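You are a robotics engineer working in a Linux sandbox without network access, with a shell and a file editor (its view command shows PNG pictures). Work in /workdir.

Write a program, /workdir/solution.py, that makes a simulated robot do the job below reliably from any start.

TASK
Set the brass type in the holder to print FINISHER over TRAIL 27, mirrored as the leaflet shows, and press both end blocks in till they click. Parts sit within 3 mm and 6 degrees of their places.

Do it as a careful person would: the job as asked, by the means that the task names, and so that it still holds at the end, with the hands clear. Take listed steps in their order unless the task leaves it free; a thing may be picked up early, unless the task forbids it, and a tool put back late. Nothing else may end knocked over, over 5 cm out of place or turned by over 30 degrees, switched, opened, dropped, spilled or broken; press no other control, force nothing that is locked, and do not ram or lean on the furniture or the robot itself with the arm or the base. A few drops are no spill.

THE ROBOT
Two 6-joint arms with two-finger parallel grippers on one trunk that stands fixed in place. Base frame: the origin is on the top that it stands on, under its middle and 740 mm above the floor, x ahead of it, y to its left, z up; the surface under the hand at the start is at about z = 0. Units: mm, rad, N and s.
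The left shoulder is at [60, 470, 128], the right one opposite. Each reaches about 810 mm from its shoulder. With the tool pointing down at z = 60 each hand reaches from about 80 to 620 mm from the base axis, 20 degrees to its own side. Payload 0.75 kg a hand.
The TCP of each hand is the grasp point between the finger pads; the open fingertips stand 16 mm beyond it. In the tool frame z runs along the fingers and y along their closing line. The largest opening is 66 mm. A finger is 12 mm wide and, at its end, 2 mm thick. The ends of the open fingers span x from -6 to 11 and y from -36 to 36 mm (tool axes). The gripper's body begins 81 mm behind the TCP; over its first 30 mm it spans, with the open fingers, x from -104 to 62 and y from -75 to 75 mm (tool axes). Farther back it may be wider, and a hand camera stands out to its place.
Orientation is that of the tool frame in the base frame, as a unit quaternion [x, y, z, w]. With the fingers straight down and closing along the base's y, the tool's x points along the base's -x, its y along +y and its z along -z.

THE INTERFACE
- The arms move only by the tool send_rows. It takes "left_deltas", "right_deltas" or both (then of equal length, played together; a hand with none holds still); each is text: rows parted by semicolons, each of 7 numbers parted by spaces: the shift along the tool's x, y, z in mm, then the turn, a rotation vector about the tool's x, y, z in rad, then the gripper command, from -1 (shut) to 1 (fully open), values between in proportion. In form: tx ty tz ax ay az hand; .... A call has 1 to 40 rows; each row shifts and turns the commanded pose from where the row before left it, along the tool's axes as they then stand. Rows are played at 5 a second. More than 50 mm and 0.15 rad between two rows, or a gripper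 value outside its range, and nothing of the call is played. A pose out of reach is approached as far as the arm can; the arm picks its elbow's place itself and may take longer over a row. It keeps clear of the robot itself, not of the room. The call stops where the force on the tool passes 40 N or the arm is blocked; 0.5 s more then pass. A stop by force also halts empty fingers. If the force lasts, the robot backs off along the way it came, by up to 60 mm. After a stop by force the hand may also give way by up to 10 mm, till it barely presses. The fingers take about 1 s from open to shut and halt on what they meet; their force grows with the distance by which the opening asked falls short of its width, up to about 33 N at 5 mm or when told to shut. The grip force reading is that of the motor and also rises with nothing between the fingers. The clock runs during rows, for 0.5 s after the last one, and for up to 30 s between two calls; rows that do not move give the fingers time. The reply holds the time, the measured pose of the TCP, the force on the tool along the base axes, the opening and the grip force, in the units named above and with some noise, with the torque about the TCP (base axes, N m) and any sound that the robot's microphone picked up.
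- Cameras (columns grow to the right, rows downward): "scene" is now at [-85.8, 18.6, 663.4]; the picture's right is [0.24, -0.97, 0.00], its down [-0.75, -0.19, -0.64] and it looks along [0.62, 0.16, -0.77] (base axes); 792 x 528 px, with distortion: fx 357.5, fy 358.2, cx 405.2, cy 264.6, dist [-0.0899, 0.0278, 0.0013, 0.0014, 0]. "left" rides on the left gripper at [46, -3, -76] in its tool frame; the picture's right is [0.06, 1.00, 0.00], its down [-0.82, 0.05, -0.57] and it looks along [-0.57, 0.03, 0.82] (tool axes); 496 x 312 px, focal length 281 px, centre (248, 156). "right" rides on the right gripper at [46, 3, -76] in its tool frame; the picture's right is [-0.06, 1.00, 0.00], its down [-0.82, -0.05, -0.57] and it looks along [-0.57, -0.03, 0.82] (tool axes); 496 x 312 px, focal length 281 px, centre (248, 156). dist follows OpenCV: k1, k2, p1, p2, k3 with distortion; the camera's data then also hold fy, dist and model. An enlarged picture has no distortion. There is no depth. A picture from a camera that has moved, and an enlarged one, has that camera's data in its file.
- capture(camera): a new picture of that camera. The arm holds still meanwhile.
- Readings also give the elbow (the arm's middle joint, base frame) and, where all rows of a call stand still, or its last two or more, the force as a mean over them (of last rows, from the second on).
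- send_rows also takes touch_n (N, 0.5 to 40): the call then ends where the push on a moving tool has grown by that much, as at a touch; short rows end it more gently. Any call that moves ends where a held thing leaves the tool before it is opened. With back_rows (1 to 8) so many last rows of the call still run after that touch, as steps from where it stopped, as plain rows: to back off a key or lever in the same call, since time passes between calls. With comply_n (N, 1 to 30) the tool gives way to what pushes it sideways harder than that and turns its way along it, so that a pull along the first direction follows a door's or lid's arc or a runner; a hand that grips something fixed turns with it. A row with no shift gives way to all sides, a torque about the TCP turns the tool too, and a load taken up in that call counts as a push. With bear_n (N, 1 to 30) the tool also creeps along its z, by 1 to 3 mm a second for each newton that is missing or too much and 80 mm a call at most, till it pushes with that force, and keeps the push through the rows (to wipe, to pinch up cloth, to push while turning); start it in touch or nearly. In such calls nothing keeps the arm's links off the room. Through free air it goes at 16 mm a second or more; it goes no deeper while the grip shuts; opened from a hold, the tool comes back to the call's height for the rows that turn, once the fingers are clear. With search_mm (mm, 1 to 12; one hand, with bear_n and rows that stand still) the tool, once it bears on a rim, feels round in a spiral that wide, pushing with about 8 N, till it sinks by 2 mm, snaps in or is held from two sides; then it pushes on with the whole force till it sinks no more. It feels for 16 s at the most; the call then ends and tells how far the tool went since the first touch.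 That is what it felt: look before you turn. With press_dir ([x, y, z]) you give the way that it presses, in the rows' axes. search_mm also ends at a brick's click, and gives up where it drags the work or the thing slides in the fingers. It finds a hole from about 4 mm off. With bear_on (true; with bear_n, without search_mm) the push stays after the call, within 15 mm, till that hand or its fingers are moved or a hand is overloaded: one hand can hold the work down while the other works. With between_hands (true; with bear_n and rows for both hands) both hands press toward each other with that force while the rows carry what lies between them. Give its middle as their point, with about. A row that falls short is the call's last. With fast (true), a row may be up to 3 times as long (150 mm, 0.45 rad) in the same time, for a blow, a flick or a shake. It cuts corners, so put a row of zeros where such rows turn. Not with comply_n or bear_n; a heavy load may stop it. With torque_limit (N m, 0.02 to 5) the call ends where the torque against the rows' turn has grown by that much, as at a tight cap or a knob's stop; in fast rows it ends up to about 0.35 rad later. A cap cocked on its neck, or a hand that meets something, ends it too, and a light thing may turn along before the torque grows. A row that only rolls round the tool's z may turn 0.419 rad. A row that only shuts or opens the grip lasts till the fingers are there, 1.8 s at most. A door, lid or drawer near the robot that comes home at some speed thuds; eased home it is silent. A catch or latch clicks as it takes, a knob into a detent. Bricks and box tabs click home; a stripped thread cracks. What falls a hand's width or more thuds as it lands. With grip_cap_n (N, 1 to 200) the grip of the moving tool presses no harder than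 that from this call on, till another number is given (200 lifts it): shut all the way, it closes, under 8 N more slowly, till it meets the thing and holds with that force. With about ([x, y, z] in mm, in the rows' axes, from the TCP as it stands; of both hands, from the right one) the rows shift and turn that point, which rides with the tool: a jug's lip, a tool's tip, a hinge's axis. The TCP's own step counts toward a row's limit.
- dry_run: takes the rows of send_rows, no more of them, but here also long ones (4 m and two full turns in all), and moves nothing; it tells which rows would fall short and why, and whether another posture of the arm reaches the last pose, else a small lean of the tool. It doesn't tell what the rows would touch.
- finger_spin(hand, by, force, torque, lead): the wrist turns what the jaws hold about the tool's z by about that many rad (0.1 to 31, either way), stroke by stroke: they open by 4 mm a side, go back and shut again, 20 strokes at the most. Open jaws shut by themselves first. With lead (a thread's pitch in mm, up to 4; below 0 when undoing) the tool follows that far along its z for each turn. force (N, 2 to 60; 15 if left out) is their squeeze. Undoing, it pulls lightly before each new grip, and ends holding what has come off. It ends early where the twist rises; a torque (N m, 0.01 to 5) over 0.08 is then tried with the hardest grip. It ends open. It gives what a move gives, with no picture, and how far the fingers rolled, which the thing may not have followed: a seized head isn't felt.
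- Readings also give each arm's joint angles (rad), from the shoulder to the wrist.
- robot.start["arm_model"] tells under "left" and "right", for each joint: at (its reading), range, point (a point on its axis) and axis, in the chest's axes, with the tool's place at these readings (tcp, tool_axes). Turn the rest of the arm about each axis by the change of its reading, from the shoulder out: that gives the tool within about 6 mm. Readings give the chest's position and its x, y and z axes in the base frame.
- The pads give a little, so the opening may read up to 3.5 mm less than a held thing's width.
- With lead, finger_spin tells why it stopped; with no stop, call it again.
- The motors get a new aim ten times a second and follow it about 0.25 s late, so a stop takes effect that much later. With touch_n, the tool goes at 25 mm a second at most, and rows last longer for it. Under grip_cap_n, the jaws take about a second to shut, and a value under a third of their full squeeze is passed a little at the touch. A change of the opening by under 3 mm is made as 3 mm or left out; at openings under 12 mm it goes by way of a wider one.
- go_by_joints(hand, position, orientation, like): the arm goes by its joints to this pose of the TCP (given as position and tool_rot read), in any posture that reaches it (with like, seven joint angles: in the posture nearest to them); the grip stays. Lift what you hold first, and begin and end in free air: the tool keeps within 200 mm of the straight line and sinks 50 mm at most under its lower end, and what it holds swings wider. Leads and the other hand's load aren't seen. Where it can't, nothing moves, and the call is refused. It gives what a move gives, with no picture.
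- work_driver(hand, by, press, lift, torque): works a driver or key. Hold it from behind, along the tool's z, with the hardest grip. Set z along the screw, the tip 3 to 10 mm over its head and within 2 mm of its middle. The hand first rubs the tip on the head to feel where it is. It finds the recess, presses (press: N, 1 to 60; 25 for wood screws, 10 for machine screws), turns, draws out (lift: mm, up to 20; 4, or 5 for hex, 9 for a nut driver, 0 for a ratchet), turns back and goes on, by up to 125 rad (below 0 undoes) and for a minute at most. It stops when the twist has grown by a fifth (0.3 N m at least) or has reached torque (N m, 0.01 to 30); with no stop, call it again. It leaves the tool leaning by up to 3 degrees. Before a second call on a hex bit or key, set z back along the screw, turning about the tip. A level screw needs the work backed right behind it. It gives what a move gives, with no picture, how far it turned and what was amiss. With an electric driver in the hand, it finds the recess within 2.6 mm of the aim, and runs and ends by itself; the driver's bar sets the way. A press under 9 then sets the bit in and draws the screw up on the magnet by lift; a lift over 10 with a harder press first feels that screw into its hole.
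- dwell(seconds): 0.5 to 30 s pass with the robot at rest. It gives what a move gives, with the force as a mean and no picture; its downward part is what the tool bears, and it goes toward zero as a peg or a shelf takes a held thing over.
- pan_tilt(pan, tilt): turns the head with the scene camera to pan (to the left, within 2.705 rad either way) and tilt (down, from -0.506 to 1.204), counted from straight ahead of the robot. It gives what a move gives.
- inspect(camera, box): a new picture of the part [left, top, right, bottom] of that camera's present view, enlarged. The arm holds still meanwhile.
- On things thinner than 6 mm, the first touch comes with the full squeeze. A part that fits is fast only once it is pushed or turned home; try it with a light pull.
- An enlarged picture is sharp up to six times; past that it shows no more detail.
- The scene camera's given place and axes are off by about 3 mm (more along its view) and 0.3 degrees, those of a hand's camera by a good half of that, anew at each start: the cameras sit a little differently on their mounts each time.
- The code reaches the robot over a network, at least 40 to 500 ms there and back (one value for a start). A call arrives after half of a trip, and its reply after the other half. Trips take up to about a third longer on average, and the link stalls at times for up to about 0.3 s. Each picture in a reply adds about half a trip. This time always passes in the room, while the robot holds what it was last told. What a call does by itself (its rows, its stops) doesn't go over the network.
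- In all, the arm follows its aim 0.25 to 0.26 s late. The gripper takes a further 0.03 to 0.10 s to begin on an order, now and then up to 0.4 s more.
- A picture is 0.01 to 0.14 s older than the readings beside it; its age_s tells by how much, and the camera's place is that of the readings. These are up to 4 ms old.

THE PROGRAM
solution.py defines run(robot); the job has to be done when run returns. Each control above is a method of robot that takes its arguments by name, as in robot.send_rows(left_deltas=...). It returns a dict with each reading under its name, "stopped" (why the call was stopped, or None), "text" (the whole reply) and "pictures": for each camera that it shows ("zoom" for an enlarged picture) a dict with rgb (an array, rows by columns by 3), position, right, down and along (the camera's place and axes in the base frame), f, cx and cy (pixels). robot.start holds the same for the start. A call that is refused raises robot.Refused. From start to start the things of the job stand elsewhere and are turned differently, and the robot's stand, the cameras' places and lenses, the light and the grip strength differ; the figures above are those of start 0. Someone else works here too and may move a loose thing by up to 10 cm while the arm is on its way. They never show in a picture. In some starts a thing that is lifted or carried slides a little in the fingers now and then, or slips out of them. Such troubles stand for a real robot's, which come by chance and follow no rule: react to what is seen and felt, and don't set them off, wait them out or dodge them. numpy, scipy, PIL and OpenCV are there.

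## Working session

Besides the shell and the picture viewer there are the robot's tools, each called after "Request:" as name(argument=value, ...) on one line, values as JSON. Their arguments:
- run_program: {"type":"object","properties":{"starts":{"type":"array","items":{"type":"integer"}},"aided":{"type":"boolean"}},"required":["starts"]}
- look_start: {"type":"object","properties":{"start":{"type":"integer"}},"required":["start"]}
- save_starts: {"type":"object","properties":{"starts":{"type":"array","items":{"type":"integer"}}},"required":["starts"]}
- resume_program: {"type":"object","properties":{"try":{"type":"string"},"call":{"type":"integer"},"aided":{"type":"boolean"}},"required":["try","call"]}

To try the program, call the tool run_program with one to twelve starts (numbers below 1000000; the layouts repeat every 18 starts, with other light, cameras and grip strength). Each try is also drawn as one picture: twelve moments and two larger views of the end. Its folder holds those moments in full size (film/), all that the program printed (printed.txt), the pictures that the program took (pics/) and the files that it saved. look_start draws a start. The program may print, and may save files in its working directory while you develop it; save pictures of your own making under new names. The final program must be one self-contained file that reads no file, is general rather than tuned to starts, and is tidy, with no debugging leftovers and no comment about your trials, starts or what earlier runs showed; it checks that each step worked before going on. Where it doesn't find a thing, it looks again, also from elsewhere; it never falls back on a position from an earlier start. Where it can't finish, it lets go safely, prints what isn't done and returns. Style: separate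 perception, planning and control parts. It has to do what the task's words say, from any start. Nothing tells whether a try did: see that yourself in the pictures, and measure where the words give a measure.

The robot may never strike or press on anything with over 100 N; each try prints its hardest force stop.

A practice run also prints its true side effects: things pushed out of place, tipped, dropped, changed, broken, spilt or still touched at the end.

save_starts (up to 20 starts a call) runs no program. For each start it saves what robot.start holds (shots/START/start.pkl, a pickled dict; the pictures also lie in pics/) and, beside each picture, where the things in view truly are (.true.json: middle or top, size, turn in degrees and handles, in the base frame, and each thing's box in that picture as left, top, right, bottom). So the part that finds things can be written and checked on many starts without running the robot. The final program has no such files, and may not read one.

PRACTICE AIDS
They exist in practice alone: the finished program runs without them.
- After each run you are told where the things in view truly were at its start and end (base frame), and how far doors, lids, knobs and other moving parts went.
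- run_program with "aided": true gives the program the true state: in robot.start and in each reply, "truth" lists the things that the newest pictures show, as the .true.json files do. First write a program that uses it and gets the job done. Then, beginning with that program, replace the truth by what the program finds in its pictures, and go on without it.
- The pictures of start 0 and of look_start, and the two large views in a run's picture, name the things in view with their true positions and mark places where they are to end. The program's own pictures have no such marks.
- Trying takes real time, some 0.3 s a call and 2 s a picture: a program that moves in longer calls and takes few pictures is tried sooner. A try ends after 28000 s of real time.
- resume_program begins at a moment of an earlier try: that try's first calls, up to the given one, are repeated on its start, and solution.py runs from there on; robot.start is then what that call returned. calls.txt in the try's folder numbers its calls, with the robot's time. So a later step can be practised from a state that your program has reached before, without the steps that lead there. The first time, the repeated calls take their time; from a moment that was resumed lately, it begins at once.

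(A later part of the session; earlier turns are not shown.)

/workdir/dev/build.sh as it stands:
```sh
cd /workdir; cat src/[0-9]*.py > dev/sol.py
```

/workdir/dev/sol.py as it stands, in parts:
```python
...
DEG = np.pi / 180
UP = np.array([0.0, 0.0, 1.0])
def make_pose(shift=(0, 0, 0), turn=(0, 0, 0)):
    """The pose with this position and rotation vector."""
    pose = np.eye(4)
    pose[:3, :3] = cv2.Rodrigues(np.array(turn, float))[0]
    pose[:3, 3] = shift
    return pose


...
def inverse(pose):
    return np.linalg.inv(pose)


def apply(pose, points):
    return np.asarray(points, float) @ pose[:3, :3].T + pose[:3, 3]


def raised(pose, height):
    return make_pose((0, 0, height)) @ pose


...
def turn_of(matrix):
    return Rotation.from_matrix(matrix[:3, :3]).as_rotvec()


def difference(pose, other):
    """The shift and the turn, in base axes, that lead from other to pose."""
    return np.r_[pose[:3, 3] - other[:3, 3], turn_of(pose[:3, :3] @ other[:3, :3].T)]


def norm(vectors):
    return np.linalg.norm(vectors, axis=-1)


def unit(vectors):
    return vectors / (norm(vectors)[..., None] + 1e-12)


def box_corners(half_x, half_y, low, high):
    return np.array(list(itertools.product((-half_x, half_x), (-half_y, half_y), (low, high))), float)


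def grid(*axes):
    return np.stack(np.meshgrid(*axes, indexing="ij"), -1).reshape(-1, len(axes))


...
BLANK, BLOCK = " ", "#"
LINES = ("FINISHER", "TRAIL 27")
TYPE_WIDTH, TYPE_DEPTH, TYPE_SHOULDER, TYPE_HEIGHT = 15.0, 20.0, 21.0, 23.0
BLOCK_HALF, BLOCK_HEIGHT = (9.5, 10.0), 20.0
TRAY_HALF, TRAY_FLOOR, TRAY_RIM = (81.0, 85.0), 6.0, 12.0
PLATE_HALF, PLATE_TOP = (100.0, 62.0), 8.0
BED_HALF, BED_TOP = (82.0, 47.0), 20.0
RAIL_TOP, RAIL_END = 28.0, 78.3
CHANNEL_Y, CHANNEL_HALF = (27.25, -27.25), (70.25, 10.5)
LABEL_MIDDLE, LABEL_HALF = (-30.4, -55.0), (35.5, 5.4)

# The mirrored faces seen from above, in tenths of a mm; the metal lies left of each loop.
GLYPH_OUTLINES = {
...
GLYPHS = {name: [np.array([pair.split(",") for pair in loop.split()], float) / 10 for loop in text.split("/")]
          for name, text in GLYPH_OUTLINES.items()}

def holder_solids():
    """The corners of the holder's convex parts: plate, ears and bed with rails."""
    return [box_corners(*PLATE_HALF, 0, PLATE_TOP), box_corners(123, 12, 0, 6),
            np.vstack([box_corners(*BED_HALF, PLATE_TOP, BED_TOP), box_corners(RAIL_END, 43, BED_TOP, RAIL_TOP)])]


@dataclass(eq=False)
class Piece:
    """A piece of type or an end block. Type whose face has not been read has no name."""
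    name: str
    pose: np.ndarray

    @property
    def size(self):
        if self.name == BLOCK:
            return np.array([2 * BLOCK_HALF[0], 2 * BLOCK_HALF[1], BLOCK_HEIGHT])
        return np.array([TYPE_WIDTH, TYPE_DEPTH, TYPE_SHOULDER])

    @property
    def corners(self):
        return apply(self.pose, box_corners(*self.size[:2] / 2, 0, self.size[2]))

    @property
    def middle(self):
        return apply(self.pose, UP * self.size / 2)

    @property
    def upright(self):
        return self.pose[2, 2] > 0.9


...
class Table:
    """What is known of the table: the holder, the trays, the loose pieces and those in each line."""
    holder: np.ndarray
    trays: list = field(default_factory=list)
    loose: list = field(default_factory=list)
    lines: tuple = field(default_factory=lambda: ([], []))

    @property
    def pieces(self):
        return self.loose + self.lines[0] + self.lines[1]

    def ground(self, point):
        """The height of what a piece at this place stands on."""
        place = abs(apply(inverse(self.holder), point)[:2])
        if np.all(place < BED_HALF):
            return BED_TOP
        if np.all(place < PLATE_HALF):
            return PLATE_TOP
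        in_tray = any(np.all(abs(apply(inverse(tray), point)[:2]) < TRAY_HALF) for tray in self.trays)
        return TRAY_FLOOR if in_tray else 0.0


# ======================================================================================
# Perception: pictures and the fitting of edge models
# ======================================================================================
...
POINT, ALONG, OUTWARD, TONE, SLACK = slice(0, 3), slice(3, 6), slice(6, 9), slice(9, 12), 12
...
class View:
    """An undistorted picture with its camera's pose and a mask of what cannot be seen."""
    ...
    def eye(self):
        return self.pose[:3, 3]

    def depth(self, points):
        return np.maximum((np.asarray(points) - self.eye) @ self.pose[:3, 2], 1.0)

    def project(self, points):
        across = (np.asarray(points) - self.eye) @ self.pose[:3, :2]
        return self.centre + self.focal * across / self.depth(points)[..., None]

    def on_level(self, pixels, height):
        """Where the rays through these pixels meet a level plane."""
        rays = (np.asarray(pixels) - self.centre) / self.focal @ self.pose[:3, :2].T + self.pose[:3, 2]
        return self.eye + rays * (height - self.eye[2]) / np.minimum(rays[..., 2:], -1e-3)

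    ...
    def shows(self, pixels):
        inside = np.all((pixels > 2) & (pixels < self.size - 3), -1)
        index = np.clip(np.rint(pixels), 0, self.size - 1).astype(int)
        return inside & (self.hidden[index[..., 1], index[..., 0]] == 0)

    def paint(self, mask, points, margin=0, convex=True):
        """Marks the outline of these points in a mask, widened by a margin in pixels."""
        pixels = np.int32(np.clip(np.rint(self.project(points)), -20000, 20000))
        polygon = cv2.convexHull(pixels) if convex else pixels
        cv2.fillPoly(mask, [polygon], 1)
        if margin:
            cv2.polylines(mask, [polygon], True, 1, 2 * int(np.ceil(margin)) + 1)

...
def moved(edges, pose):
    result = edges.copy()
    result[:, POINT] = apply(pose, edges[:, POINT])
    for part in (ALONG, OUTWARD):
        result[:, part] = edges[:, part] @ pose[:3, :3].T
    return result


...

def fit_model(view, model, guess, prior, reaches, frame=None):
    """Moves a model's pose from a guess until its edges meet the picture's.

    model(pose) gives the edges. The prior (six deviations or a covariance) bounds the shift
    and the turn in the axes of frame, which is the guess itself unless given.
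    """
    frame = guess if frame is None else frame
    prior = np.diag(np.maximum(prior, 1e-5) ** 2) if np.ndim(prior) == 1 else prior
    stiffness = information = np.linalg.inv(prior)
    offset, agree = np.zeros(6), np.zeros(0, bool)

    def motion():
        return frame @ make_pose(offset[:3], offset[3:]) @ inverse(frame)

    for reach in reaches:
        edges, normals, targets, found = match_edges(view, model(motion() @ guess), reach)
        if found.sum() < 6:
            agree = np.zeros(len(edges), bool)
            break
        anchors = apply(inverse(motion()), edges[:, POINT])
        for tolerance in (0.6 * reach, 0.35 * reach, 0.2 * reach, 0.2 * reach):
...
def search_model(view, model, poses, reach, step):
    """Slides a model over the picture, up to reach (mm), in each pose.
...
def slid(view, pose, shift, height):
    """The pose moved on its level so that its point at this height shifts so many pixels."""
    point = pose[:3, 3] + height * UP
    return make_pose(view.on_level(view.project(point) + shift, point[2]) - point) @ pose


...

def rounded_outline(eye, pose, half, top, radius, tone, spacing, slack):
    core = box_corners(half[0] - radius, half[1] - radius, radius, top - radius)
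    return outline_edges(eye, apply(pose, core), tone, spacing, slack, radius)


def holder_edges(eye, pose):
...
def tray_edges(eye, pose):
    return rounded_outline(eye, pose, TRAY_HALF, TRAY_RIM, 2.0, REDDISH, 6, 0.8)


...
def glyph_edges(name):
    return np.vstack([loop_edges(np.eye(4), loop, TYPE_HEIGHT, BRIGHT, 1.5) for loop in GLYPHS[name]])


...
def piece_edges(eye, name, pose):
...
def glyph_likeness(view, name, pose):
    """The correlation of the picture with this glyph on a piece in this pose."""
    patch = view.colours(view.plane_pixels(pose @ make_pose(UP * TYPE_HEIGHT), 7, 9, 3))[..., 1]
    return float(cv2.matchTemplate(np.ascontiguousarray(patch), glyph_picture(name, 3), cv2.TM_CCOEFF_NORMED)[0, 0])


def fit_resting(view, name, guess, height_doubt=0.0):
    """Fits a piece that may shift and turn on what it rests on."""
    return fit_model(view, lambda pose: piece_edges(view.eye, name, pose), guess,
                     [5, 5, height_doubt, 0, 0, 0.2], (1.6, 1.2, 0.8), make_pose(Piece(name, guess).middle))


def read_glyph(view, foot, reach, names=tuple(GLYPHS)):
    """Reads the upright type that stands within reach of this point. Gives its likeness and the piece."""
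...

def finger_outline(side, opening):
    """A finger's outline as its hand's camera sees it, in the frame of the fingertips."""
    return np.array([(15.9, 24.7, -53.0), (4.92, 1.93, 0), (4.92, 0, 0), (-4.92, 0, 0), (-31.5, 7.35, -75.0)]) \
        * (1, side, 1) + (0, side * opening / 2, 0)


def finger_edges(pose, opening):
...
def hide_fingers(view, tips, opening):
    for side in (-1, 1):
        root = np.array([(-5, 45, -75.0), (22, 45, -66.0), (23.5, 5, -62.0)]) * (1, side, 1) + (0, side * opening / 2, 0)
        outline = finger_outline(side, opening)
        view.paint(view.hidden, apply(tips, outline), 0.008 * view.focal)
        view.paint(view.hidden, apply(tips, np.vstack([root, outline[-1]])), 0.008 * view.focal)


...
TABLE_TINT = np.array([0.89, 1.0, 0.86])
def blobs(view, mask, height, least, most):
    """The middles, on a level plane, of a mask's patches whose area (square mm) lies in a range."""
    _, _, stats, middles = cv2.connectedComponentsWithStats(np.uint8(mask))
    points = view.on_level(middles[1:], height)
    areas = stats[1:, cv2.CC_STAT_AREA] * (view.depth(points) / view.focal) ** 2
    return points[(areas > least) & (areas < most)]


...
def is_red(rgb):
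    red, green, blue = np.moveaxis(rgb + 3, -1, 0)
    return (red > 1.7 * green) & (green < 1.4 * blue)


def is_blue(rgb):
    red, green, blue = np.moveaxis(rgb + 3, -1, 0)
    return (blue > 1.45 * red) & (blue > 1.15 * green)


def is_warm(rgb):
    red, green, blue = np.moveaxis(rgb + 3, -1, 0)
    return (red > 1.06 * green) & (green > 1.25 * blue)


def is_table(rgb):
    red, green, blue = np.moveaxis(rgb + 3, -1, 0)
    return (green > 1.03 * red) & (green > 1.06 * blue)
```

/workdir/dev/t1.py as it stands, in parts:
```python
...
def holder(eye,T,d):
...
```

View /tmp/a.png

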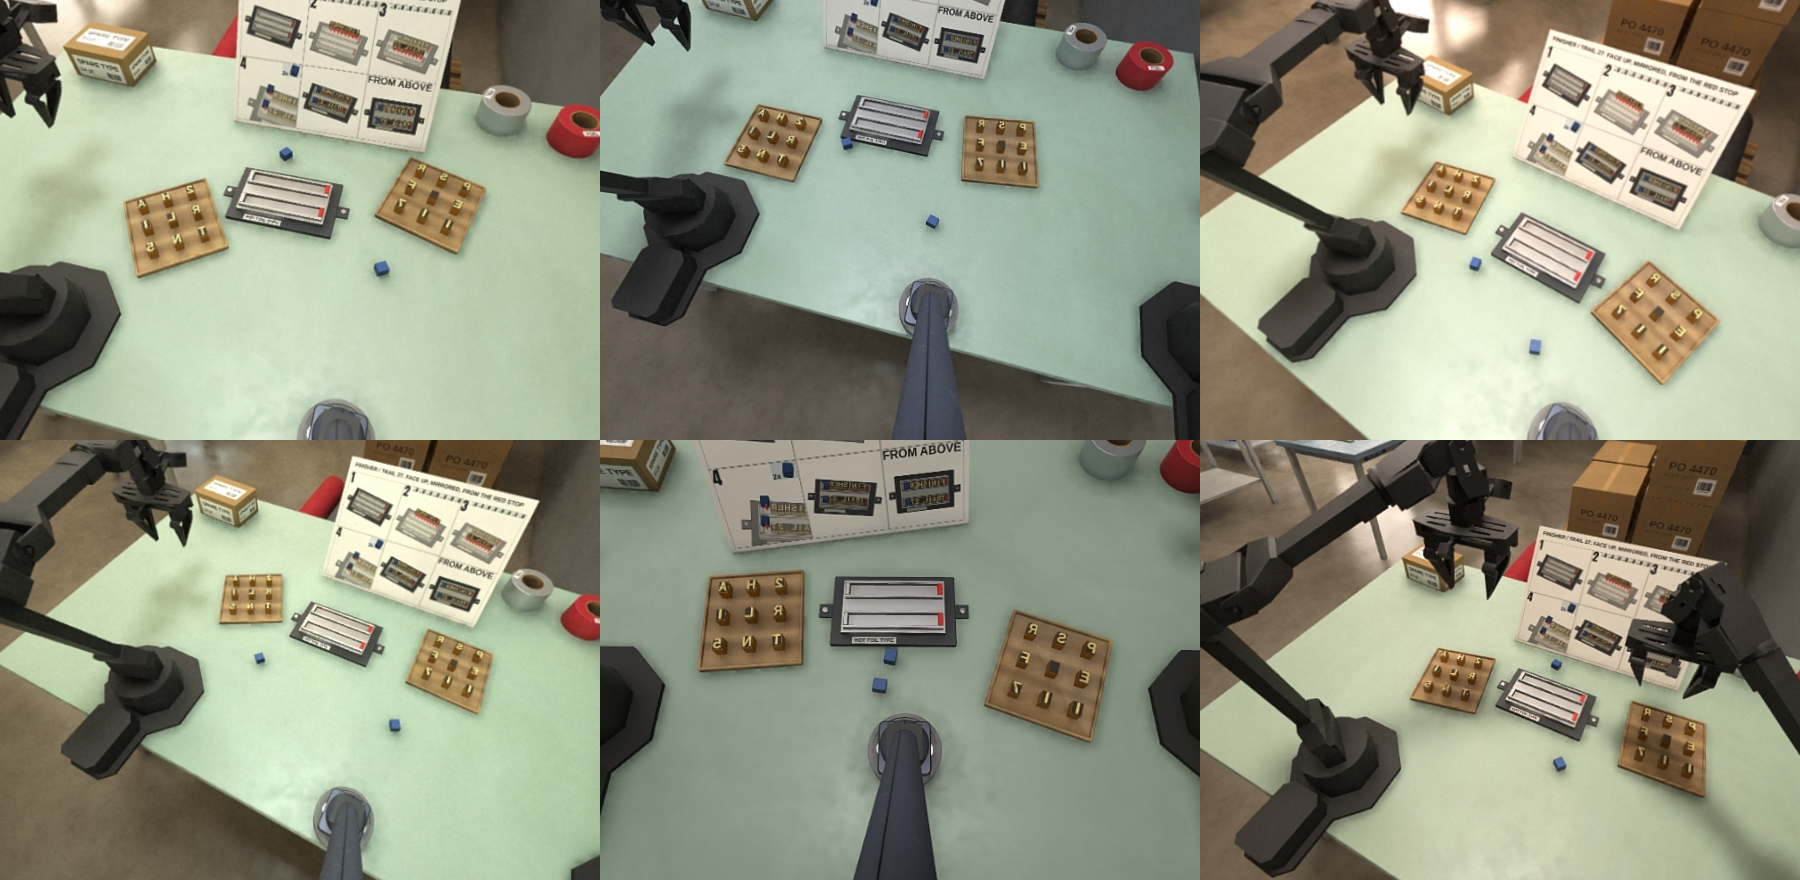

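```bash
cd /workdir && python3 - <<'E'
import re
p='src/1_base.py';s=open(p).read()
a=s.index('def holder_solids');b=s.index('@dataclass(eq=False)')
s=s[:a]+s[b:]
s=s.replace('''    """What is known of the table: the holder, the trays, the loose pieces and those in each line."""
    holder: np.ndarray
''','''    """What is known of the table: holder, leaflet, bare spots, trays, loose pieces and those in each line."""
    holder: np.ndarray
    leaflet: np.ndarray = None
    bare: np.ndarray = None
''')
s=s.replace('''LABEL_MIDDLE, LABEL_HALF = (-30.4, -55.0), (35.5, 5.4)
''','''LABEL_MIDDLE, LABEL_HALF = (-30.4, -55.0), (35.5, 5.4)
LEAFLET_HALF, LEAFLET_SLOPE = (215.0, 135.0), 62 * DEG
''')
s=s.replace('''@dataclass(eq=False)
class Piece''','''class Setback(Exception):
    """A step did not work; the job goes on from a fresh look at the table."""


@dataclass(eq=False)
class Piece''')
open(p,'w').write(s)
E
cat >> src/4_survey.py <<'E'
def holder_guesses(view):
    """The holder's likely poses, from pairs of red stops, the best first."""
    fits = []
    for far, near in itertools.permutations(blobs(view, is_red(view.rgb), RAIL_TOP, 30, 500), 2):
        if abs(norm(far - near) - 2 * CHANNEL_Y[0]) < 8:
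            stops = level_pose((far + near) / 2 * (1, 1, 0), np.arctan2(*(far - near)[1::-1]) - np.pi / 2)
            fits.append(fit_model(view, lambda pose: holder_edges(view.eye, pose), stops @ make_pose((-74, 0, 0)),
                                  [10, 10, 0, 0, 0, 0.15], (10, 6, 4)))
    return [fit.pose for fit in sorted(fits, key=lambda fit: -fit.support) if fit.support > 0.45]


def find_leaflet(view, holder, brightness):
    """The pose of the leaflet's middle, from the nearest long edge of the largest pale patch."""
    red, green, blue = np.moveaxis(view.rgb, -1, 0)
    pale = (red > 0.98 * green) & (red < 1.2 * green) & (blue > 0.75 * green) & (green > 0.75 * brightness)
    pale = cv2.morphologyEx(np.uint8(pale), cv2.MORPH_OPEN, np.ones((3, 3)))
    pale = cv2.morphologyEx(pale, cv2.MORPH_CLOSE, np.ones((7, 7)))
    outlines = cv2.findContours(pale, cv2.RETR_EXTERNAL, cv2.CHAIN_APPROX_SIMPLE)[0]
    feet = []
    for outline in sorted(outlines, key=cv2.contourArea)[-3:]:
        corners = view.on_level(cv2.approxPolyDP(cv2.convexHull(outline), 4, True)[:, 0], 0)
        feet += [(a, b) for a, b in zip(corners, np.roll(corners, 1, 0)) if 1.4 < norm(a - b) / LEAFLET_HALF[0] < 2.3]
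    if not feet:
        return None
    a, b = min(feet, key=lambda foot: norm(sum(foot) / 2 - holder[:3, 3]))
    along = (a - b) * np.sign(np.cross(a - b, a - holder[:3, 3])[2])
    foot = level_pose((a + b) / 2, np.arctan2(along[1], along[0]))
    return foot @ make_pose(turn=(LEAFLET_SLOPE, 0, 0)) @ make_pose((0, LEAFLET_HALF[1], 0))


def find_tray(view):
    """The pose of the tray that fills the middle of a close view."""
    count, labels, stats, _ = cv2.connectedComponentsWithStats(np.uint8(is_warm(view.rgb)))
    if count < 2:
        return None
    pixels = np.argwhere(labels == 1 + stats[1:, cv2.CC_STAT_AREA].argmax())[::7, ::-1]
    (x, y), _, angle = cv2.minAreaRect(np.float32(view.on_level(pixels, TRAY_FLOOR)[:, :2]))
    fit = max((fit_model(view, lambda pose: tray_edges(view.eye, pose), level_pose((x, y, 0), (angle + turn) * DEG),
                         [10, 10, 0, 0, 0, 0.1], (10, 6, 3, 2)) for turn in (0, 90)), key=lambda fit: fit.support)
    return fit.pose if fit.support > 0.6 else None


def find_plain(view, name, foot, reach):
    """Fits an upright blank or end block that stands within reach of this point."""
    poses = [level_pose(foot, yaw) for yaw in np.arange(0, 180, 10) * DEG]
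    found = search_model(view, lambda pose: piece_edges(view.eye, name, pose), poses, reach, 1.0)
    return max((fit_resting(view, name, slid(view, pose, shift, 15)) for _, pose, shift in found[:4]),
               key=lambda fit: fit.support)


def identify_brass(view, table, point):
    """The piece of type whose sides show as a patch of brass at this point."""
    foot = point + 7 * unit((point - view.eye) * (1, 1, 0))
    foot[2] = table.ground(foot)
    likeness, piece = read_glyph(view, foot, 9)
    if likeness > LIKENESS:
        return piece
    fit = find_plain(view, BLANK, foot, 9)
    if fit.support > 0.7:
        backward = fit.pose[:3, 0] @ table.holder[:3, 0] < 0
        return Piece(BLANK, fit.pose @ level_pose((0, 0, 0), np.pi * backward))
    return None


def identify_blue(view, table, point):
    """The end block that shows as a blue patch at this point."""
    fit = find_plain(view, BLOCK, np.r_[point[:2], table.ground(point)], 9)
    return Piece(BLOCK, fit.pose) if fit.support > 0.6 else None


def unexplained(view, table, mask):
    """The part of a mask that shows neither a known piece nor the leaflet."""
    known = np.zeros_like(view.hidden)
    for piece in table.pieces:
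        view.paint(known, piece.corners, 1.5 * view.focal / view.depth(piece.middle))
    if table.leaflet is not None:
        view.paint(known, apply(table.leaflet, box_corners(*LEAFLET_HALF, 0, 1)))
    return mask & (known == 0)


def within_work_area(points):
    return points[(norm(points[:, :2]) > 65) & (points[:, 0] > -50) & (points[:, 0] < 660) & (abs(points[:, 1]) < 750)]


class Surveyor:
    """Maps the table with the head camera, whose mounting error it takes from the holder."""

    def __init__(self, robot):
        self.robot = robot
        self.correction = np.eye(4)
        self.balance = np.ones(3)
        self.size = np.array(np.shape(robot.start["pictures"]["scene"]["rgb"])[1::-1])
        self.wide = None
        self.holder = None

    def look(self, point=None, zoom=4):
        """The whole view, or a close view of a point."""
        box = np.r_[0, 0, self.size]
        if point is not None:
            half = self.size / zoom / 2
            middle = np.clip(self.wide.project(point), half, self.size - half)
            box = np.r_[middle - half, middle + half]
        view = View(self.robot.inspect(camera="scene", box=[int(edge) for edge in box])["pictures"]["zoom"])
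        view.pose = view.pose @ self.correction
        view.rgb *= np.float32(self.balance)
        return view

    def balance_colours(self):
        """Takes out the colour cast, going by the table top. Gives the top's brightness."""
        spots = self.wide.project(grid(np.arange(80, 500, 15.0), np.arange(-350, 350, 15.0), [0.0]))
        colours = self.wide.colours(spots[None])[0] + 1
        gain = TABLE_TINT / np.median(colours / colours[:, 1:2], 0)
        self.balance = self.balance * gain
        self.wide.rgb *= np.float32(gain)
        return np.median(colours[:, 1])

    def find_holder(self):
        for guess in holder_guesses(self.wide)[:3]:
            view = self.look(guess[:3, 3])
            fit = fit_model(view, lambda pose: holder_edges(view.eye, pose), guess,
                            [10, 10, 10, 0.006, 0.006, 0.1], (6, 3, 1.5, 1))
            if fit.support > 0.6:
                self.holder = level_pose(fit.pose[:3, 3] * (1, 1, 0), yaw_of(fit.pose))
                self.correction = inverse(view.pose) @ self.holder @ inverse(fit.pose) @ view.pose
                self.wide.pose = self.wide.pose @ self.correction
                return
        raise Setback("the holder is not in sight")

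    def gather(self, view, table, earlier):
        """Adds the pieces that a close view shows to the table, trying their earlier places first."""
        def is_new(piece):
            return (piece is not None and view.shows(view.project(piece.corners)).all()
                    and all(norm(piece.middle - other.middle) > 10 for other in table.pieces))

        for old in earlier:
            if is_new(old) and is_new(piece := confirm(view, old)):
                table.loose.append(piece)
        for colour, identify in ((is_brass, identify_brass), (is_blue, identify_blue)):
            mask = cv2.erode(np.uint8(unexplained(view, table, colour(view.rgb))), None)
            for point in within_work_area(blobs(view, mask, 14, 25, 1500)):
                if is_new(piece := identify(view, table, point)):
                    table.loose.append(piece)

    def survey(self, earlier=()):
        """A new map of the table, with every piece listed as loose."""
        self.wide = wide = self.look()
        brightness = self.balance_colours()
        if self.holder is None:
            self.find_holder()
        table = Table(self.holder, find_leaflet(wide, self.holder, brightness))
        spots = grid(np.arange(80, 500, 20.0), np.arange(-300, 400, 20.0), [0.0])
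        around = wide.project(spots[:, None] + grid([-35, 0, 35], [-35, 0, 35], [0]))
        table.bare = spots[(is_table(wide.colours(around)) & wide.shows(around)).all(1)]

        views = [self.look(apply(self.holder, BED_TOP * UP))]
        for point in within_work_area(blobs(wide, is_warm(wide.rgb), TRAY_FLOOR, 12000, 50000)):
            view = self.look(point)
            if (tray := find_tray(view)) is not None:
                table.trays.append(tray)
                views.append(view)
        for view in views:
            self.gather(view, table, earlier)
        strays = unexplained(wide, table, is_blue(wide.rgb) | is_warm(wide.rgb))
        for point in within_work_area(blobs(wide, strays, 12, 100, 1800)):
            self.gather(self.look(point, 6), table, earlier)
        return table


E
python3 - <<'E'
p='/workdir/src/3_models.py';s=open(p).read()
s=s.replace('''def rounded_outline(''','''LIKENESS = 0.88


def rounded_outline(''')
s=s.replace('''def finger_outline(''','''def confirm(view, piece, reach=3.0, height_doubt=0.0):
    """The piece as this view shows it, if it still stands within reach of where it is thought to be."""
    poses = [level_pose(piece.middle, turn * DEG) @ make_pose(-piece.middle) @ piece.pose for turn in (-6, 0, 6)]
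    _, pose, shift = search_model(view, lambda pose: piece_edges(view.eye, piece.name, pose), poses, reach, 0.8)[0]
    fit = fit_resting(view, piece.name, slid(view, pose, shift, 18), height_doubt)
    if piece.name in GLYPHS:
        there = glyph_likeness(view, piece.name, fit.pose) > LIKENESS
    else:
        there = fit.support > 0.6 and fit.seen > 30
    return Piece(piece.name, fit.pose) if there else None


def finger_outline(''')
open(p,'w').write(s)
E
cat > src/5_hand.py <<'E'
# ======================================================================================
# Perception: where a hand truly is, and what it holds
# ======================================================================================
# A hand's pose is that of its "tips": the point between the fingers' ends, with the tool's axes.

JOINTS = [0, 1, 3, 4, 5, 6]
TIPS_IN_TOOL = make_pose((3.0, 0.0, 16.0))
CAMERA_IN_TIPS = {"left": make_pose((43.2, -2.5, -92.1), (-0.4894, -0.4622, 1.4596)),
                  "right": make_pose((43.2, 2.5, -92.1), (-0.4689, -0.4977, 1.5749))}


class Chain:
    """An arm's links as its motors read them."""

    def __init__(self, start, side):
        model = start["arm_model"][side]
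        chest = make_pose(start["chest position"], turn_of(np.transpose(start["chest axes"])))
        self.zero, self.limits = np.array(model["at"])[JOINTS], np.array(model["range"])[JOINTS]
        self.points = apply(chest, np.array(model["point"])[JOINTS])
        self.axes = unit(np.array(model["axis"])[JOINTS]) @ chest[:3, :3].T
        self.tool = chest @ make_pose(model["tcp"], turn_of(np.transpose(model["tool_axes"])))
        self.shoulder = self.points[1]

    def forward(self, angles):
        """The tool's pose and its Jacobian."""
        motion, points, axes = np.eye(4), [], []
        for point, axis, angle in zip(self.points, self.axes, angles - self.zero):
            points.append(apply(motion, point))
            axes.append(motion[:3, :3] @ axis)
            step = make_pose(turn=axis * angle)
            step[:3, 3] = point - step[:3, :3] @ point
            motion = motion @ step
        pose = motion @ self.tool
        return pose, np.vstack([np.cross(axes, pose[:3, 3] - points).T, np.transpose(axes)])

    def loads(self, angles):
        """How long a lever the hand's weight has on each joint, as a share of a usual reach."""
        return abs(self.forward(angles)[1][2]) / 400


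class Hand:
    """The true pose of a hand for given joint readings: a Kalman filter over the arm's errors.

    The errors are those of the joints' zeros, their sag, the tool's mount, the arm's foot,
    and a local one that fades as the hand moves on.
    """
    ZEROS, SAG, TOOL, FOOT, LOCAL = (slice(start, start + 6) for start in range(0, 30, 6))
    DOUBT = np.r_[0.01, 0.015, 0.015, 0.03, 0.03, 0.07, 0, 0.015, 0.015, 0, 0.02, 0, [4] * 3, [0.02] * 3,
                  5, 5, 1, 0.003, 0.003, 0.005, [0.8] * 3, [0.005] * 3]

    def __init__(self, start, side):
        self.chain = Chain(start, side)
        self.errors = np.zeros(len(self.DOUBT))
        self.covariance = np.diag(self.DOUBT ** 2)
        self.mount = CAMERA_IN_TIPS[side]

    def forward(self, angles):
        """The pose of the tips, and how it changes with each error; the first six columns are the Jacobian."""
        loads = self.chain.loads(angles)
        tool, jacobian = self.chain.forward(angles + self.errors[self.ZEROS] + loads * self.errors[self.SAG])
        foot, mount, local = (make_pose(*self.errors[part].reshape(2, 3)) for part in (self.FOOT, self.TOOL, self.LOCAL))
        tips = tool @ TIPS_IN_TOOL @ mount
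        jacobian[:3] += np.cross(jacobian[3:].T, tips[:3, 3] - tool[:3, 3]).T
        tips = foot @ tips
        tips[:3, :3] = local[:3, :3] @ tips[:3, :3]
        tips[:3, 3] += local[:3, 3]
        by_foot = np.eye(6)
        by_foot[:3, 3:] = np.cross(np.eye(3), tips[:3, 3]).T
        return tips, np.hstack([jacobian, jacobian * loads, np.kron(np.eye(2), tips[:3, :3]), by_foot, np.eye(6)])

    def solve(self, goal, angles=None):
        """The joint readings that put the tips at a goal, or None if it is out of reach."""
        if angles is None:
            toward = goal[:3, 3] - self.chain.shoulder
            angles = np.array([np.arctan2(toward[1], toward[0]) * self.chain.axes[0, 2], 0.5, 1.3, 0, 1.3, 0])
            tips, jacobian = self.forward(angles)
            angles[5] = difference(goal, tips)[3:] @ jacobian[3:, 5]
        for _ in range(25):
            tips, jacobian = self.forward(angles)
            step = np.linalg.lstsq(jacobian[:, :6], difference(goal, tips), rcond=None)[0]
            angles = angles + step / max(1.0, abs(step).max() / 0.4)
            if abs(step).max() < 1e-4:
                angles[5] = (angles[5] + np.pi) % (2 * np.pi) - np.pi
                return angles if self.room(angles).min() > 0.03 else None
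        return None

    def room(self, angles):
        """How far each joint is from its nearer limit."""
        return np.minimum(angles - self.chain.limits[:, 0], self.chain.limits[:, 1] - angles)

    def fade(self, distance):
        kept = np.ones(len(self.DOUBT))
        kept[self.LOCAL] = np.exp(-distance / 150)
        self.errors = self.errors * kept
        self.covariance = self.covariance * np.outer(kept, kept) + np.diag((1 - kept ** 2) * self.DOUBT ** 2)

    def calibrate_mount(self, view, opening):
        """Finds the camera's place on the hand from the outline of the open fingers."""
        view.pose = self.mount
        fit = fit_model(view, lambda pose: finger_edges(pose, opening), np.eye(4), [3] * 3 + [0.003] * 3,
                        (6, 3, 1.5, 0.8))
        if fit.support > 0.6:
            self.mount = inverse(fit.pose) @ self.mount
        return fit.support > 0.6

    def locate(self, view, angles, table, ignored=None):
        """Corrects the errors, and the view's pose, by the known things in view. Tells whether they matched."""
        tips, slopes = self.forward(angles)
        prior = slopes @ self.covariance @ slopes.T
        fit = fit_landmarks(view, landmark_edges(view, table, tips[:3, 3], ignored), tips[:3, 3], prior)
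        if fit.seen < 40 or fit.support < 0.65:
            return False
        gain = self.covariance @ slopes.T @ np.linalg.inv(prior)
        seen = inverse(fit.pose) @ tips
        for _ in range(2):
            self.errors = self.errors + gain @ difference(seen, self.forward(angles)[0])
        self.covariance = self.covariance - gain @ (prior - fit.covariance) @ gain.T
        view.pose = seen @ self.mount
        return True


def landmark_edges(view, table, place, ignored):
    """The edges of holder, trays and glyphs near a place, but for those behind a piece."""
    def distance(points):
        return norm(points[..., :2] - place[:2])

    edges = np.vstack([holder_edges(view.eye, table.holder)] + [tray_edges(view.eye, tray) for tray in table.trays])
    edges = edges[distance(edges[:, POINT]) < 240]
    edges[:, SLACK] = np.hypot(edges[:, SLACK], 0.003 * distance(edges[:, POINT]))
    covered = np.zeros_like(view.hidden)
    for piece in table.pieces:
        if distance(piece.middle) < 240:
            view.paint(covered, piece.corners, 3)
    pixels = np.int32(np.clip(view.project(edges[:, POINT]), 0, view.size - 1))
    glyphs = [moved(glyph_edges(piece.name), piece.pose) for piece in table.pieces
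              if piece.name in GLYPHS and piece.upright and piece is not ignored and distance(piece.middle) < 100]
    for glyph in glyphs:
        glyph[:, SLACK] = 0.4
    return np.vstack([edges[covered[pixels[:, 1], pixels[:, 0]] == 0]] + [glyph[::2] for glyph in glyphs])


def fit_landmarks(view, edges, place, prior):
    """Fits the motion, about a place, that takes the landmarks to where the view shows them."""
    frame = make_pose(place)
    doubt = np.sqrt(np.diag(prior))

    def fitted(start):
        fit = fit_model(view, lambda pose: moved(edges, pose), np.eye(4), prior, (4, 2.5, 1.5, 1), frame, start)
        return fit.support * min(fit.seen, 150), fit

    fits = [fitted(None)]
    if len(edges) > 40 and (fits[0][1].support < 0.8 or doubt[:3].max() > 3):
        heights, yaws = (step * np.arange(-round(2 * doubt[axis] / step), round(2 * doubt[axis] / step) + 1)
                         for axis, step in ((2, 7.0), (5, 2.5 * DEG)))
        poses = [frame @ level_pose(UP * height, yaw) @ inverse(frame) for height in heights for yaw in yaws]
        reach = np.clip(3 * doubt[:2].max(), 8, 24)
        middle = view.on_level(view.centre, 15)
        for _, pose, shift in search_model(view, lambda pose: moved(edges[::2], pose), poses, reach, reach / 10)[:3]:
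            fits.append(fitted(make_pose(view.on_level(view.centre + shift, 15) - middle) @ pose))
    return max(fits, key=lambda pair: pair[0])[1]


def fit_held(view, name, tips, seat):
    """The pose, in the frame of the tips, of the piece that was last held in this seat; None if it is gone."""
    def model(pose):
        return piece_edges(view.eye, name, pose)

    def fitted(guess):
        return fit_model(view, model, guess, [4, 0.7, 4, 0.01, 0.2, 0.015], (2, 1.2, 0.8), tips)

    fit = fitted(tips @ seat)
    if fit.support < 0.75:
        poses = [tips @ make_pose((x, 0, z), (0, pitch * DEG, 0)) @ seat
                 for x, z, pitch in grid((-6, -3, 0, 3, 6), (-3, 0, 3, 6), (-30, -20, -10, 0, 10, 20, 30))]
        fits = [fitted(slid(view, pose, shift, 15)) for _, pose, shift in search_model(view, model, poses, 1.6, 0.8)[:4]]
        fit = max([fit] + fits, key=lambda fit: fit.support)
    return inverse(tips) @ fit.pose if fit.support > 0.55 and fit.seen > 20 else None


E
python3 - <<'E'
p='/workdir/src/2_vision.py';s=open(p).read()
s=s.replace('''def fit_model(view, model, guess, prior, reaches, frame=None):''','''def fit_model(view, model, guess, prior, reaches, frame=None, start=None):''')
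s=s.replace('''    and the turn in the axes of frame, which is the guess itself unless given.
''','''    and the turn in the axes of frame, which is the guess itself unless given. The search
    begins at the guess, or at start.
''')
s=s.replace('''    offset, agree = np.zeros(6), np.zeros(0, bool)
''','''    offset, agree = np.zeros(6), np.zeros(0, bool)
    if start is not None:
        offset = difference(inverse(frame) @ start @ inverse(guess) @ frame, np.eye(4))
''')
open(p,'w').write(s)
E
cat > src/6_plan.py <<'E'
# ======================================================================================
# Planning
# ======================================================================================
# A grip is the pose of the tips in the frame of the piece that they hold.

FINGERS_DOWN = make_pose(turn=(0, np.pi, 0))
GRIP_HEIGHT = 12.0
CARRY_HEIGHT = 68.0
POLE_HALF, POLE_FOOT_HALF, ARM_FOOT_HALF = 35.0, 55.0, 110.0


@dataclass
class Move:
    """One arm's carrying of a piece to a goal pose."""
    side: str
    piece: Piece
    grip: np.ndarray
    opening: float
    goal: np.ndarray


def obstacles(table, ignored=None):
    """What the gripper must keep out of, as boxes: a pose and the half sizes."""
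    boxes = [(np.eye(4), (2000, 2000, 0)), (np.eye(4), (POLE_HALF, POLE_HALF, 700)),
             (np.eye(4), (POLE_FOOT_HALF, POLE_FOOT_HALF, 30)),
             (table.holder, (*PLATE_HALF, PLATE_TOP)), (table.holder, (123, 12, PLATE_TOP)),
             (table.holder, (*BED_HALF, RAIL_TOP))]
    boxes += [(tray, (*TRAY_HALF, TRAY_RIM)) for tray in table.trays]
    boxes += [(piece.pose @ make_pose(UP * piece.size / 2), piece.size / 2) for piece in table.loose
              if piece is not ignored]
    if table.leaflet is not None:
        boxes.append((table.leaflet @ make_pose((0, 0, -50)), (LEAFLET_HALF[0] + 10, LEAFLET_HALF[1] + 10, 56)))
    return boxes


@functools.lru_cache(None)
def gripper_points(opening):
    """Points on the gripper's surface, in the frame of the tips."""
    share, side, height = grid((-1, -0.5, 0, 0.5, 1), (-1, 1), (0, 4, 8, 13, 20, 30, 45, 60, 80)).T
    fingers = [np.c_[share * (5 + 0.3 * height), side * (opening / 2 + thickness), -height]
               for thickness in (0.1 * height, 2 + 0.43 * height)]
    body = grid(np.linspace(-60, 60, 5), np.linspace(-75, 75, 6), (-95, -130, -200))
    camera = grid((-110, -85), (-30, 0, 30), (-95, -130, -170))
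    return np.vstack(fingers + [body, camera])


def clearance(points, boxes):
    """How far the nearest of these points is from the nearest box; negative inside."""
    return min((abs((points - pose[:3, 3]) @ pose[:3, :3]) - half).max(1).min() for pose, half in boxes)


def at_height(pose, height):
    return raised(pose, height - pose[2, 3])


def can_work_at(hand, tips, opening, boxes):
    """Whether a hand can come straight down to this pose, with room to correct its aim."""
    above = at_height(tips, CARRY_HEIGHT)
    if min(clearance(apply(pose, gripper_points(opening)), boxes) for pose in (tips, above)) < 2:
        return False
    angles = hand.solve(above)
    return angles is not None and np.all(hand.room(angles) > (0.1, 0.1, 0.3, 0.1, 0.1, 0.15))


def grips(piece, turns):
    """The grips on an upright piece with these turns about its upright, each with an opening; the best first."""
    for pitch, spare, turn in itertools.product((0, 8, -8, 16, -16, 25, -25), (16, 8), turns):
        grip = level_pose(GRIP_HEIGHT * UP, turn * DEG) @ FINGERS_DOWN @ make_pose(turn=(0, pitch * DEG, 0))
        yield grip, float(round(abs(grip[:3, 1]) @ piece.size + spare))


def slot_pose(table, line, index):
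    """Where the piece with this index belongs in a line; the end block follows the type."""
    half = BLOCK_HALF[0] if index == len(LINES[line]) else TYPE_WIDTH / 2
    return table.holder @ make_pose((CHANNEL_HALF[0] - index * TYPE_WIDTH - half, CHANNEL_Y[line], BED_TOP))


def plan_setting(hands, table, piece, slot):
    """The move that takes a piece straight to its slot, with the camera on the line's open side."""
    boxes = obstacles(table, piece)
    for side, hand in hands.items():
        for grip, opening in grips(piece, (0, 180) if piece.name == BLOCK else (0,)):
            goal = slot @ level_pose((0, 0, 0), np.pi * (grip[1, 1] < 0))
            if can_work_at(hand, piece.pose @ grip, opening, boxes) and can_work_at(hand, goal @ grip, 28.0, boxes):
                return Move(side, piece, grip, opening, goal)
    return None


def plan_relay(hands, setter, table, piece, slot):
    """The move that puts a piece on a bare spot from which the setter can set it."""
    boxes = obstacles(table, piece)
    for side, hand in hands.items():
        def effort(spot):
            reach = max(norm((spot - hands[name].chain.shoulder)[:2]) for name in (side, setter))
            return norm(spot - piece.middle) + norm(spot - slot[:3, 3]) + 4 * max(reach - 500, 0)

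        spots = [spot for spot in sorted(table.bare, key=effort) if clearance(spot[None] + UP, boxes[1:]) > 30]
        for grip, opening in grips(piece, (0, 180, 90, -90)):
            if not can_work_at(hand, piece.pose @ grip, opening, boxes):
                continue
            for goal in (level_pose(spot, yaw_of(slot)) for spot in spots[:25]):
                if (can_work_at(hand, goal @ grip, opening, boxes)
                        and plan_setting({setter: hands[setter]}, table, Piece(piece.name, goal), slot)):
                    return Move(side, piece, grip, opening, goal)
    return None


def straight_path(hand, angles, goal, shares):
    """The joint angles at these shares of the straight way to a goal; None if it leaves the arm's reach."""
    end = hand.solve(goal)
    if end is None:
        return None
    start = hand.forward(angles)[0][:3, 3]
    path = []
    for share in shares:
        blend = angles + share * (end - angles)
        pose = hand.forward(blend)[0]
        pose[:3, 3] = start + share * (goal[:3, 3] - start)
        path.append(hand.solve(pose, blend))
    return None if any(step is None for step in path) else path


def plan_route(hand, angles, goal, table):
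    """The waypoints to a goal that keep the gripper off the pole, the leaflet and the arm's own foot."""
    boxes = obstacles(table) + [(make_pose(hand.chain.shoulder), (50, 50, 150))]
    start = hand.forward(angles)[0]

    def room(pose):
        return clearance(apply(pose, gripper_points(36.0)), boxes)

    def is_free(origin, end):
        path = straight_path(hand, origin, end, np.linspace(0.05, 0.95, 12)) if origin is not None else None
        return path is not None and all(room(hand.forward(step)[0]) > needed for step in path)

    needed = min(room(start) - 1, room(goal) - 1, 15)
    if is_free(angles, goal):
        return [goal]
    places = grid(np.arange(150, 451, 75), np.arange(-400, 401, 80), [max(start[2, 3], goal[2, 3])])
    for place in sorted(places, key=lambda place: norm(place - start[:3, 3]) + norm(place - goal[:3, 3])):
        for via in (make_pose(place, turn_of(start)), make_pose(place, turn_of(goal))):
            if room(via) > needed and is_free(angles, via) and is_free(hand.solve(via), goal):
                return [via, goal]
    raise Setback("there is no free way for the hand")


E
cat > src/7_control.py <<'E'
# ======================================================================================
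# Control
# ======================================================================================

FULL_OPENING = 66.0
ROW_TIME = 0.2
FAST, SLOW = 130.0, 15.0
LEVERS = np.array([450.0, 450.0, 400.0, 220.0, 220.0, 40.0])


class Friction:
    """How far each joint comes to rest from its command, by its load and the way it last turned.

    Each joint has a small Kalman filter over the terms 1, load, way and way x load, in mrad.
    """

    def __init__(self):
        self.terms = np.array([(0, 0, -2.5, 0), (-15, 25, -7, -13), (0, 0, -10, 0),
                               (0, 0, -3, 0), (0, 0, -6, 0), (0, 0, -4, 0)], float)
        doubts = [(2, 0, 2, 0), (8, 10, 5, 6), (6, 6, 4, 3), (4, 0, 2, 0), (5, 0, 3, 0), (4, 0, 3, 0)]
        self.covariances = np.array([np.diag(np.square(doubt)) for doubt in doubts], float)
        self.noise = np.array([1.5, 3.0, 3.0, 2.0, 3.0, 3.0])

    @staticmethod
    def features(loads, ways):
        return np.c_[np.ones(6), loads, ways, ways * loads]

    def lag(self, loads, ways):
        return (self.features(loads, ways) * self.terms).sum(1) / 1000

    def learn(self, loads, ways, lags):
        for joint, feature in enumerate(self.features(loads, ways)):
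            if ways[joint]:
                covariance = self.covariances[joint] + np.diag([0.05, 0, 0.02, 0]) * self.noise[joint] ** 2
                gain = covariance @ feature / (feature @ covariance @ feature + self.noise[joint] ** 2)
                self.terms[joint] += gain * (1000 * lags[joint] - feature @ self.terms[joint])
                self.covariances[joint] = covariance - np.outer(gain, feature @ covariance)


class Arm:
    """Drives one arm so that its true fingertips go where they are wanted."""

    def __init__(self, robot, side):
        self.robot, self.side = robot, side
        self.hand = Hand(robot.start, side)
        self.chain = self.hand.chain
        self.friction = Friction()
        self.angles = self.chain.zero
        self.read(robot.start)
        self.commanded = self.chain.tool
        self.opening = FULL_OPENING

    @property
    def tips(self):
        return self.hand.forward(self.angles)[0]

    def read(self, reply):
        """Takes in a reply; the coarsely rounded joint angles are refined by the tool's position."""
        angles = np.array(reply[f"{self.side}_joint angles"])[JOINTS]
        pose, jacobian = self.chain.forward(angles)
        slopes = jacobian[:3]
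        miss = reply[f"{self.side}_position"] - pose[:3, 3]
        angles = angles + slopes.T @ np.linalg.solve(slopes @ slopes.T + 280.0 ** 2 * np.eye(3), miss)
        self.hand.fade(2 + norm((angles - self.angles) * np.maximum(LEVERS, 100)))
        self.angles, self.width, self.reply = angles, reply[f"{self.side}_width"], reply

    def play(self, poses, **options):
        """Sends the tool through these poses, one a row."""
        rows = []
        for pose in poses:
            step = difference(inverse(self.commanded) @ pose, np.eye(4))
            for left in range(int(max(norm(step[:3]) / 48, norm(step[3:]) / 0.145)) + 1, 0, -1):
                step = difference(inverse(self.commanded) @ pose, np.eye(4)) / left
                self.commanded = self.commanded @ make_pose(step[:3], step[3:])
                rows.append(" ".join(f"{value:.6f}" for value in (*step, 2 * self.opening / FULL_OPENING - 1)))
        for first in range(0, len(rows), 40):
            self.read(self.robot.send_rows(**{f"{self.side}_deltas": ";".join(rows[first:first + 40])}, **options))
            if self.reply["stopped"]:
                self.commanded = self.chain.forward(self.angles)[0]
                raise Setback(f"the {self.side} arm was stopped: {self.reply['stopped']}")

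    def glide(self, goal, speed=FAST, touching=False):
        """Moves the tips straight to a goal, leading each joint by its friction."""
        way = difference(goal, self.tips)
        length = max(norm(way[:3]), 200 * norm(way[3:]) if speed == FAST else 0)
        count = int(length / speed / ROW_TIME + 0.5 * length ** 0.5) + 2
        times = np.arange(1, count + 1) / count
        path = straight_path(self.hand, self.angles, goal, times ** 2 * (3 - 2 * times))
        if path is None:
            raise Setback(f"the {self.side} arm cannot reach its goal")
        start, anchor, ways, poses = self.angles, self.angles, np.zeros(6), []
        for angles in path:
            turning = abs(angles - anchor) * LEVERS > 0.3
            ways, anchor = np.where(turning, np.sign(angles - anchor), ways), np.where(turning, angles, anchor)
            command = angles - self.friction.lag(self.chain.loads(angles), ways)
            poses.append(self.chain.forward(command)[0])
        self.play(poses)
        if not touching:
            run_in = np.max((self.angles - np.vstack([start, path])) * ways, 0)
            self.friction.learn(self.chain.loads(self.angles), ways * (run_in > -1), self.angles - command)

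    def settle(self, goal, tolerance):
        """Corrects the tips until they are within a tolerance (mm along the tool's axes) of a goal."""
        for _ in range(8):
            miss = difference(inverse(goal) @ self.tips, np.eye(4))
            if np.all(abs(miss[:3]) < tolerance) and norm(miss[3:]) < 1.2 * DEG:
                return
            self.glide(goal, 2 * SLOW)

    def set_opening(self, opening):
        self.opening = opening
        self.play([self.commanded])

    def jump(self, goal):
        """Goes to a goal in free air by the joints, which also makes the commanded pose known exactly."""
        angles = self.hand.solve(goal)
        pose = self.chain.forward(angles)[0]
        self.read(self.robot.go_by_joints(hand=self.side, position=pose[:3, 3].tolist(),
                                          orientation=Rotation.from_matrix(pose[:3, :3]).as_quat().tolist(),
                                          like=np.insert(angles, 2, 0.0).tolist()))
        self.commanded = pose

    def look(self):
        """A view from the hand's camera, placed as the hand is thought to be, with the fingers masked."""
        height, width = np.shape(self.robot.start["pictures"][self.side]["rgb"])[:2]
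        view = View(self.robot.inspect(camera=self.side, box=[0, 0, width, height])["pictures"]["zoom"])
        view.pose = self.tips @ self.hand.mount
        hide_fingers(view, self.tips, self.width)
        return view


E
cat > src/8_job.py <<'E'
# ======================================================================================
# The job
# ======================================================================================

PARKING_HEIGHT = 200.0
SETTING_GAP = 3.5


def label(name):
    return {BLANK: "the blank", BLOCK: "an end block", None: "a piece"}.get(name, f"the {name}")


class Worker:
    """The skills of one arm: taking, carrying, putting down and setting pieces."""

    def __init__(self, robot, side):
        self.arm = Arm(robot, side)
        self.table = None
        self.held = self.seat = None
        self.parked = self.oriented = False

    def look(self, ignored=None):
        """Takes a picture and brings the hand's pose and the held piece's seat up to date."""
        arm = self.arm
        view = arm.look()
        if self.held is not None:
            seat = fit_held(view, self.held.name, arm.tips, self.seat) if arm.width > 8 else None
            if seat is None:
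                raise Setback(f"{label(self.held.name)} has slipped")
            self.seat, self.held.pose = seat, arm.tips @ seat
            view.paint(view.hidden, self.held.corners, 5)
        self.located = arm.hand.locate(view, arm.angles, self.table, ignored)
        return view

    def rise(self, height=CARRY_HEIGHT):
        if self.arm.tips[2, 3] < height - 6:
            self.arm.glide(at_height(self.arm.tips, height))

    def travel(self, goal):
        self.rise()
        self.parked = False
        for waypoint in plan_route(self.arm.hand, self.arm.angles, goal, self.table):
            self.arm.glide(waypoint)

    def park(self):
        """Takes the hand out of the head camera's view and the other arm's way."""
        if self.parked:
            return
        shoulder = self.arm.chain.shoulder
        goal = make_pose((shoulder[0] + 240, shoulder[1] + 70 * (shoulder[1] > 0), PARKING_HEIGHT)) @ FINGERS_DOWN
        if self.table is not None:
            self.travel(goal)
        self.arm.jump(goal)
        self.parked = True

    def orient(self):
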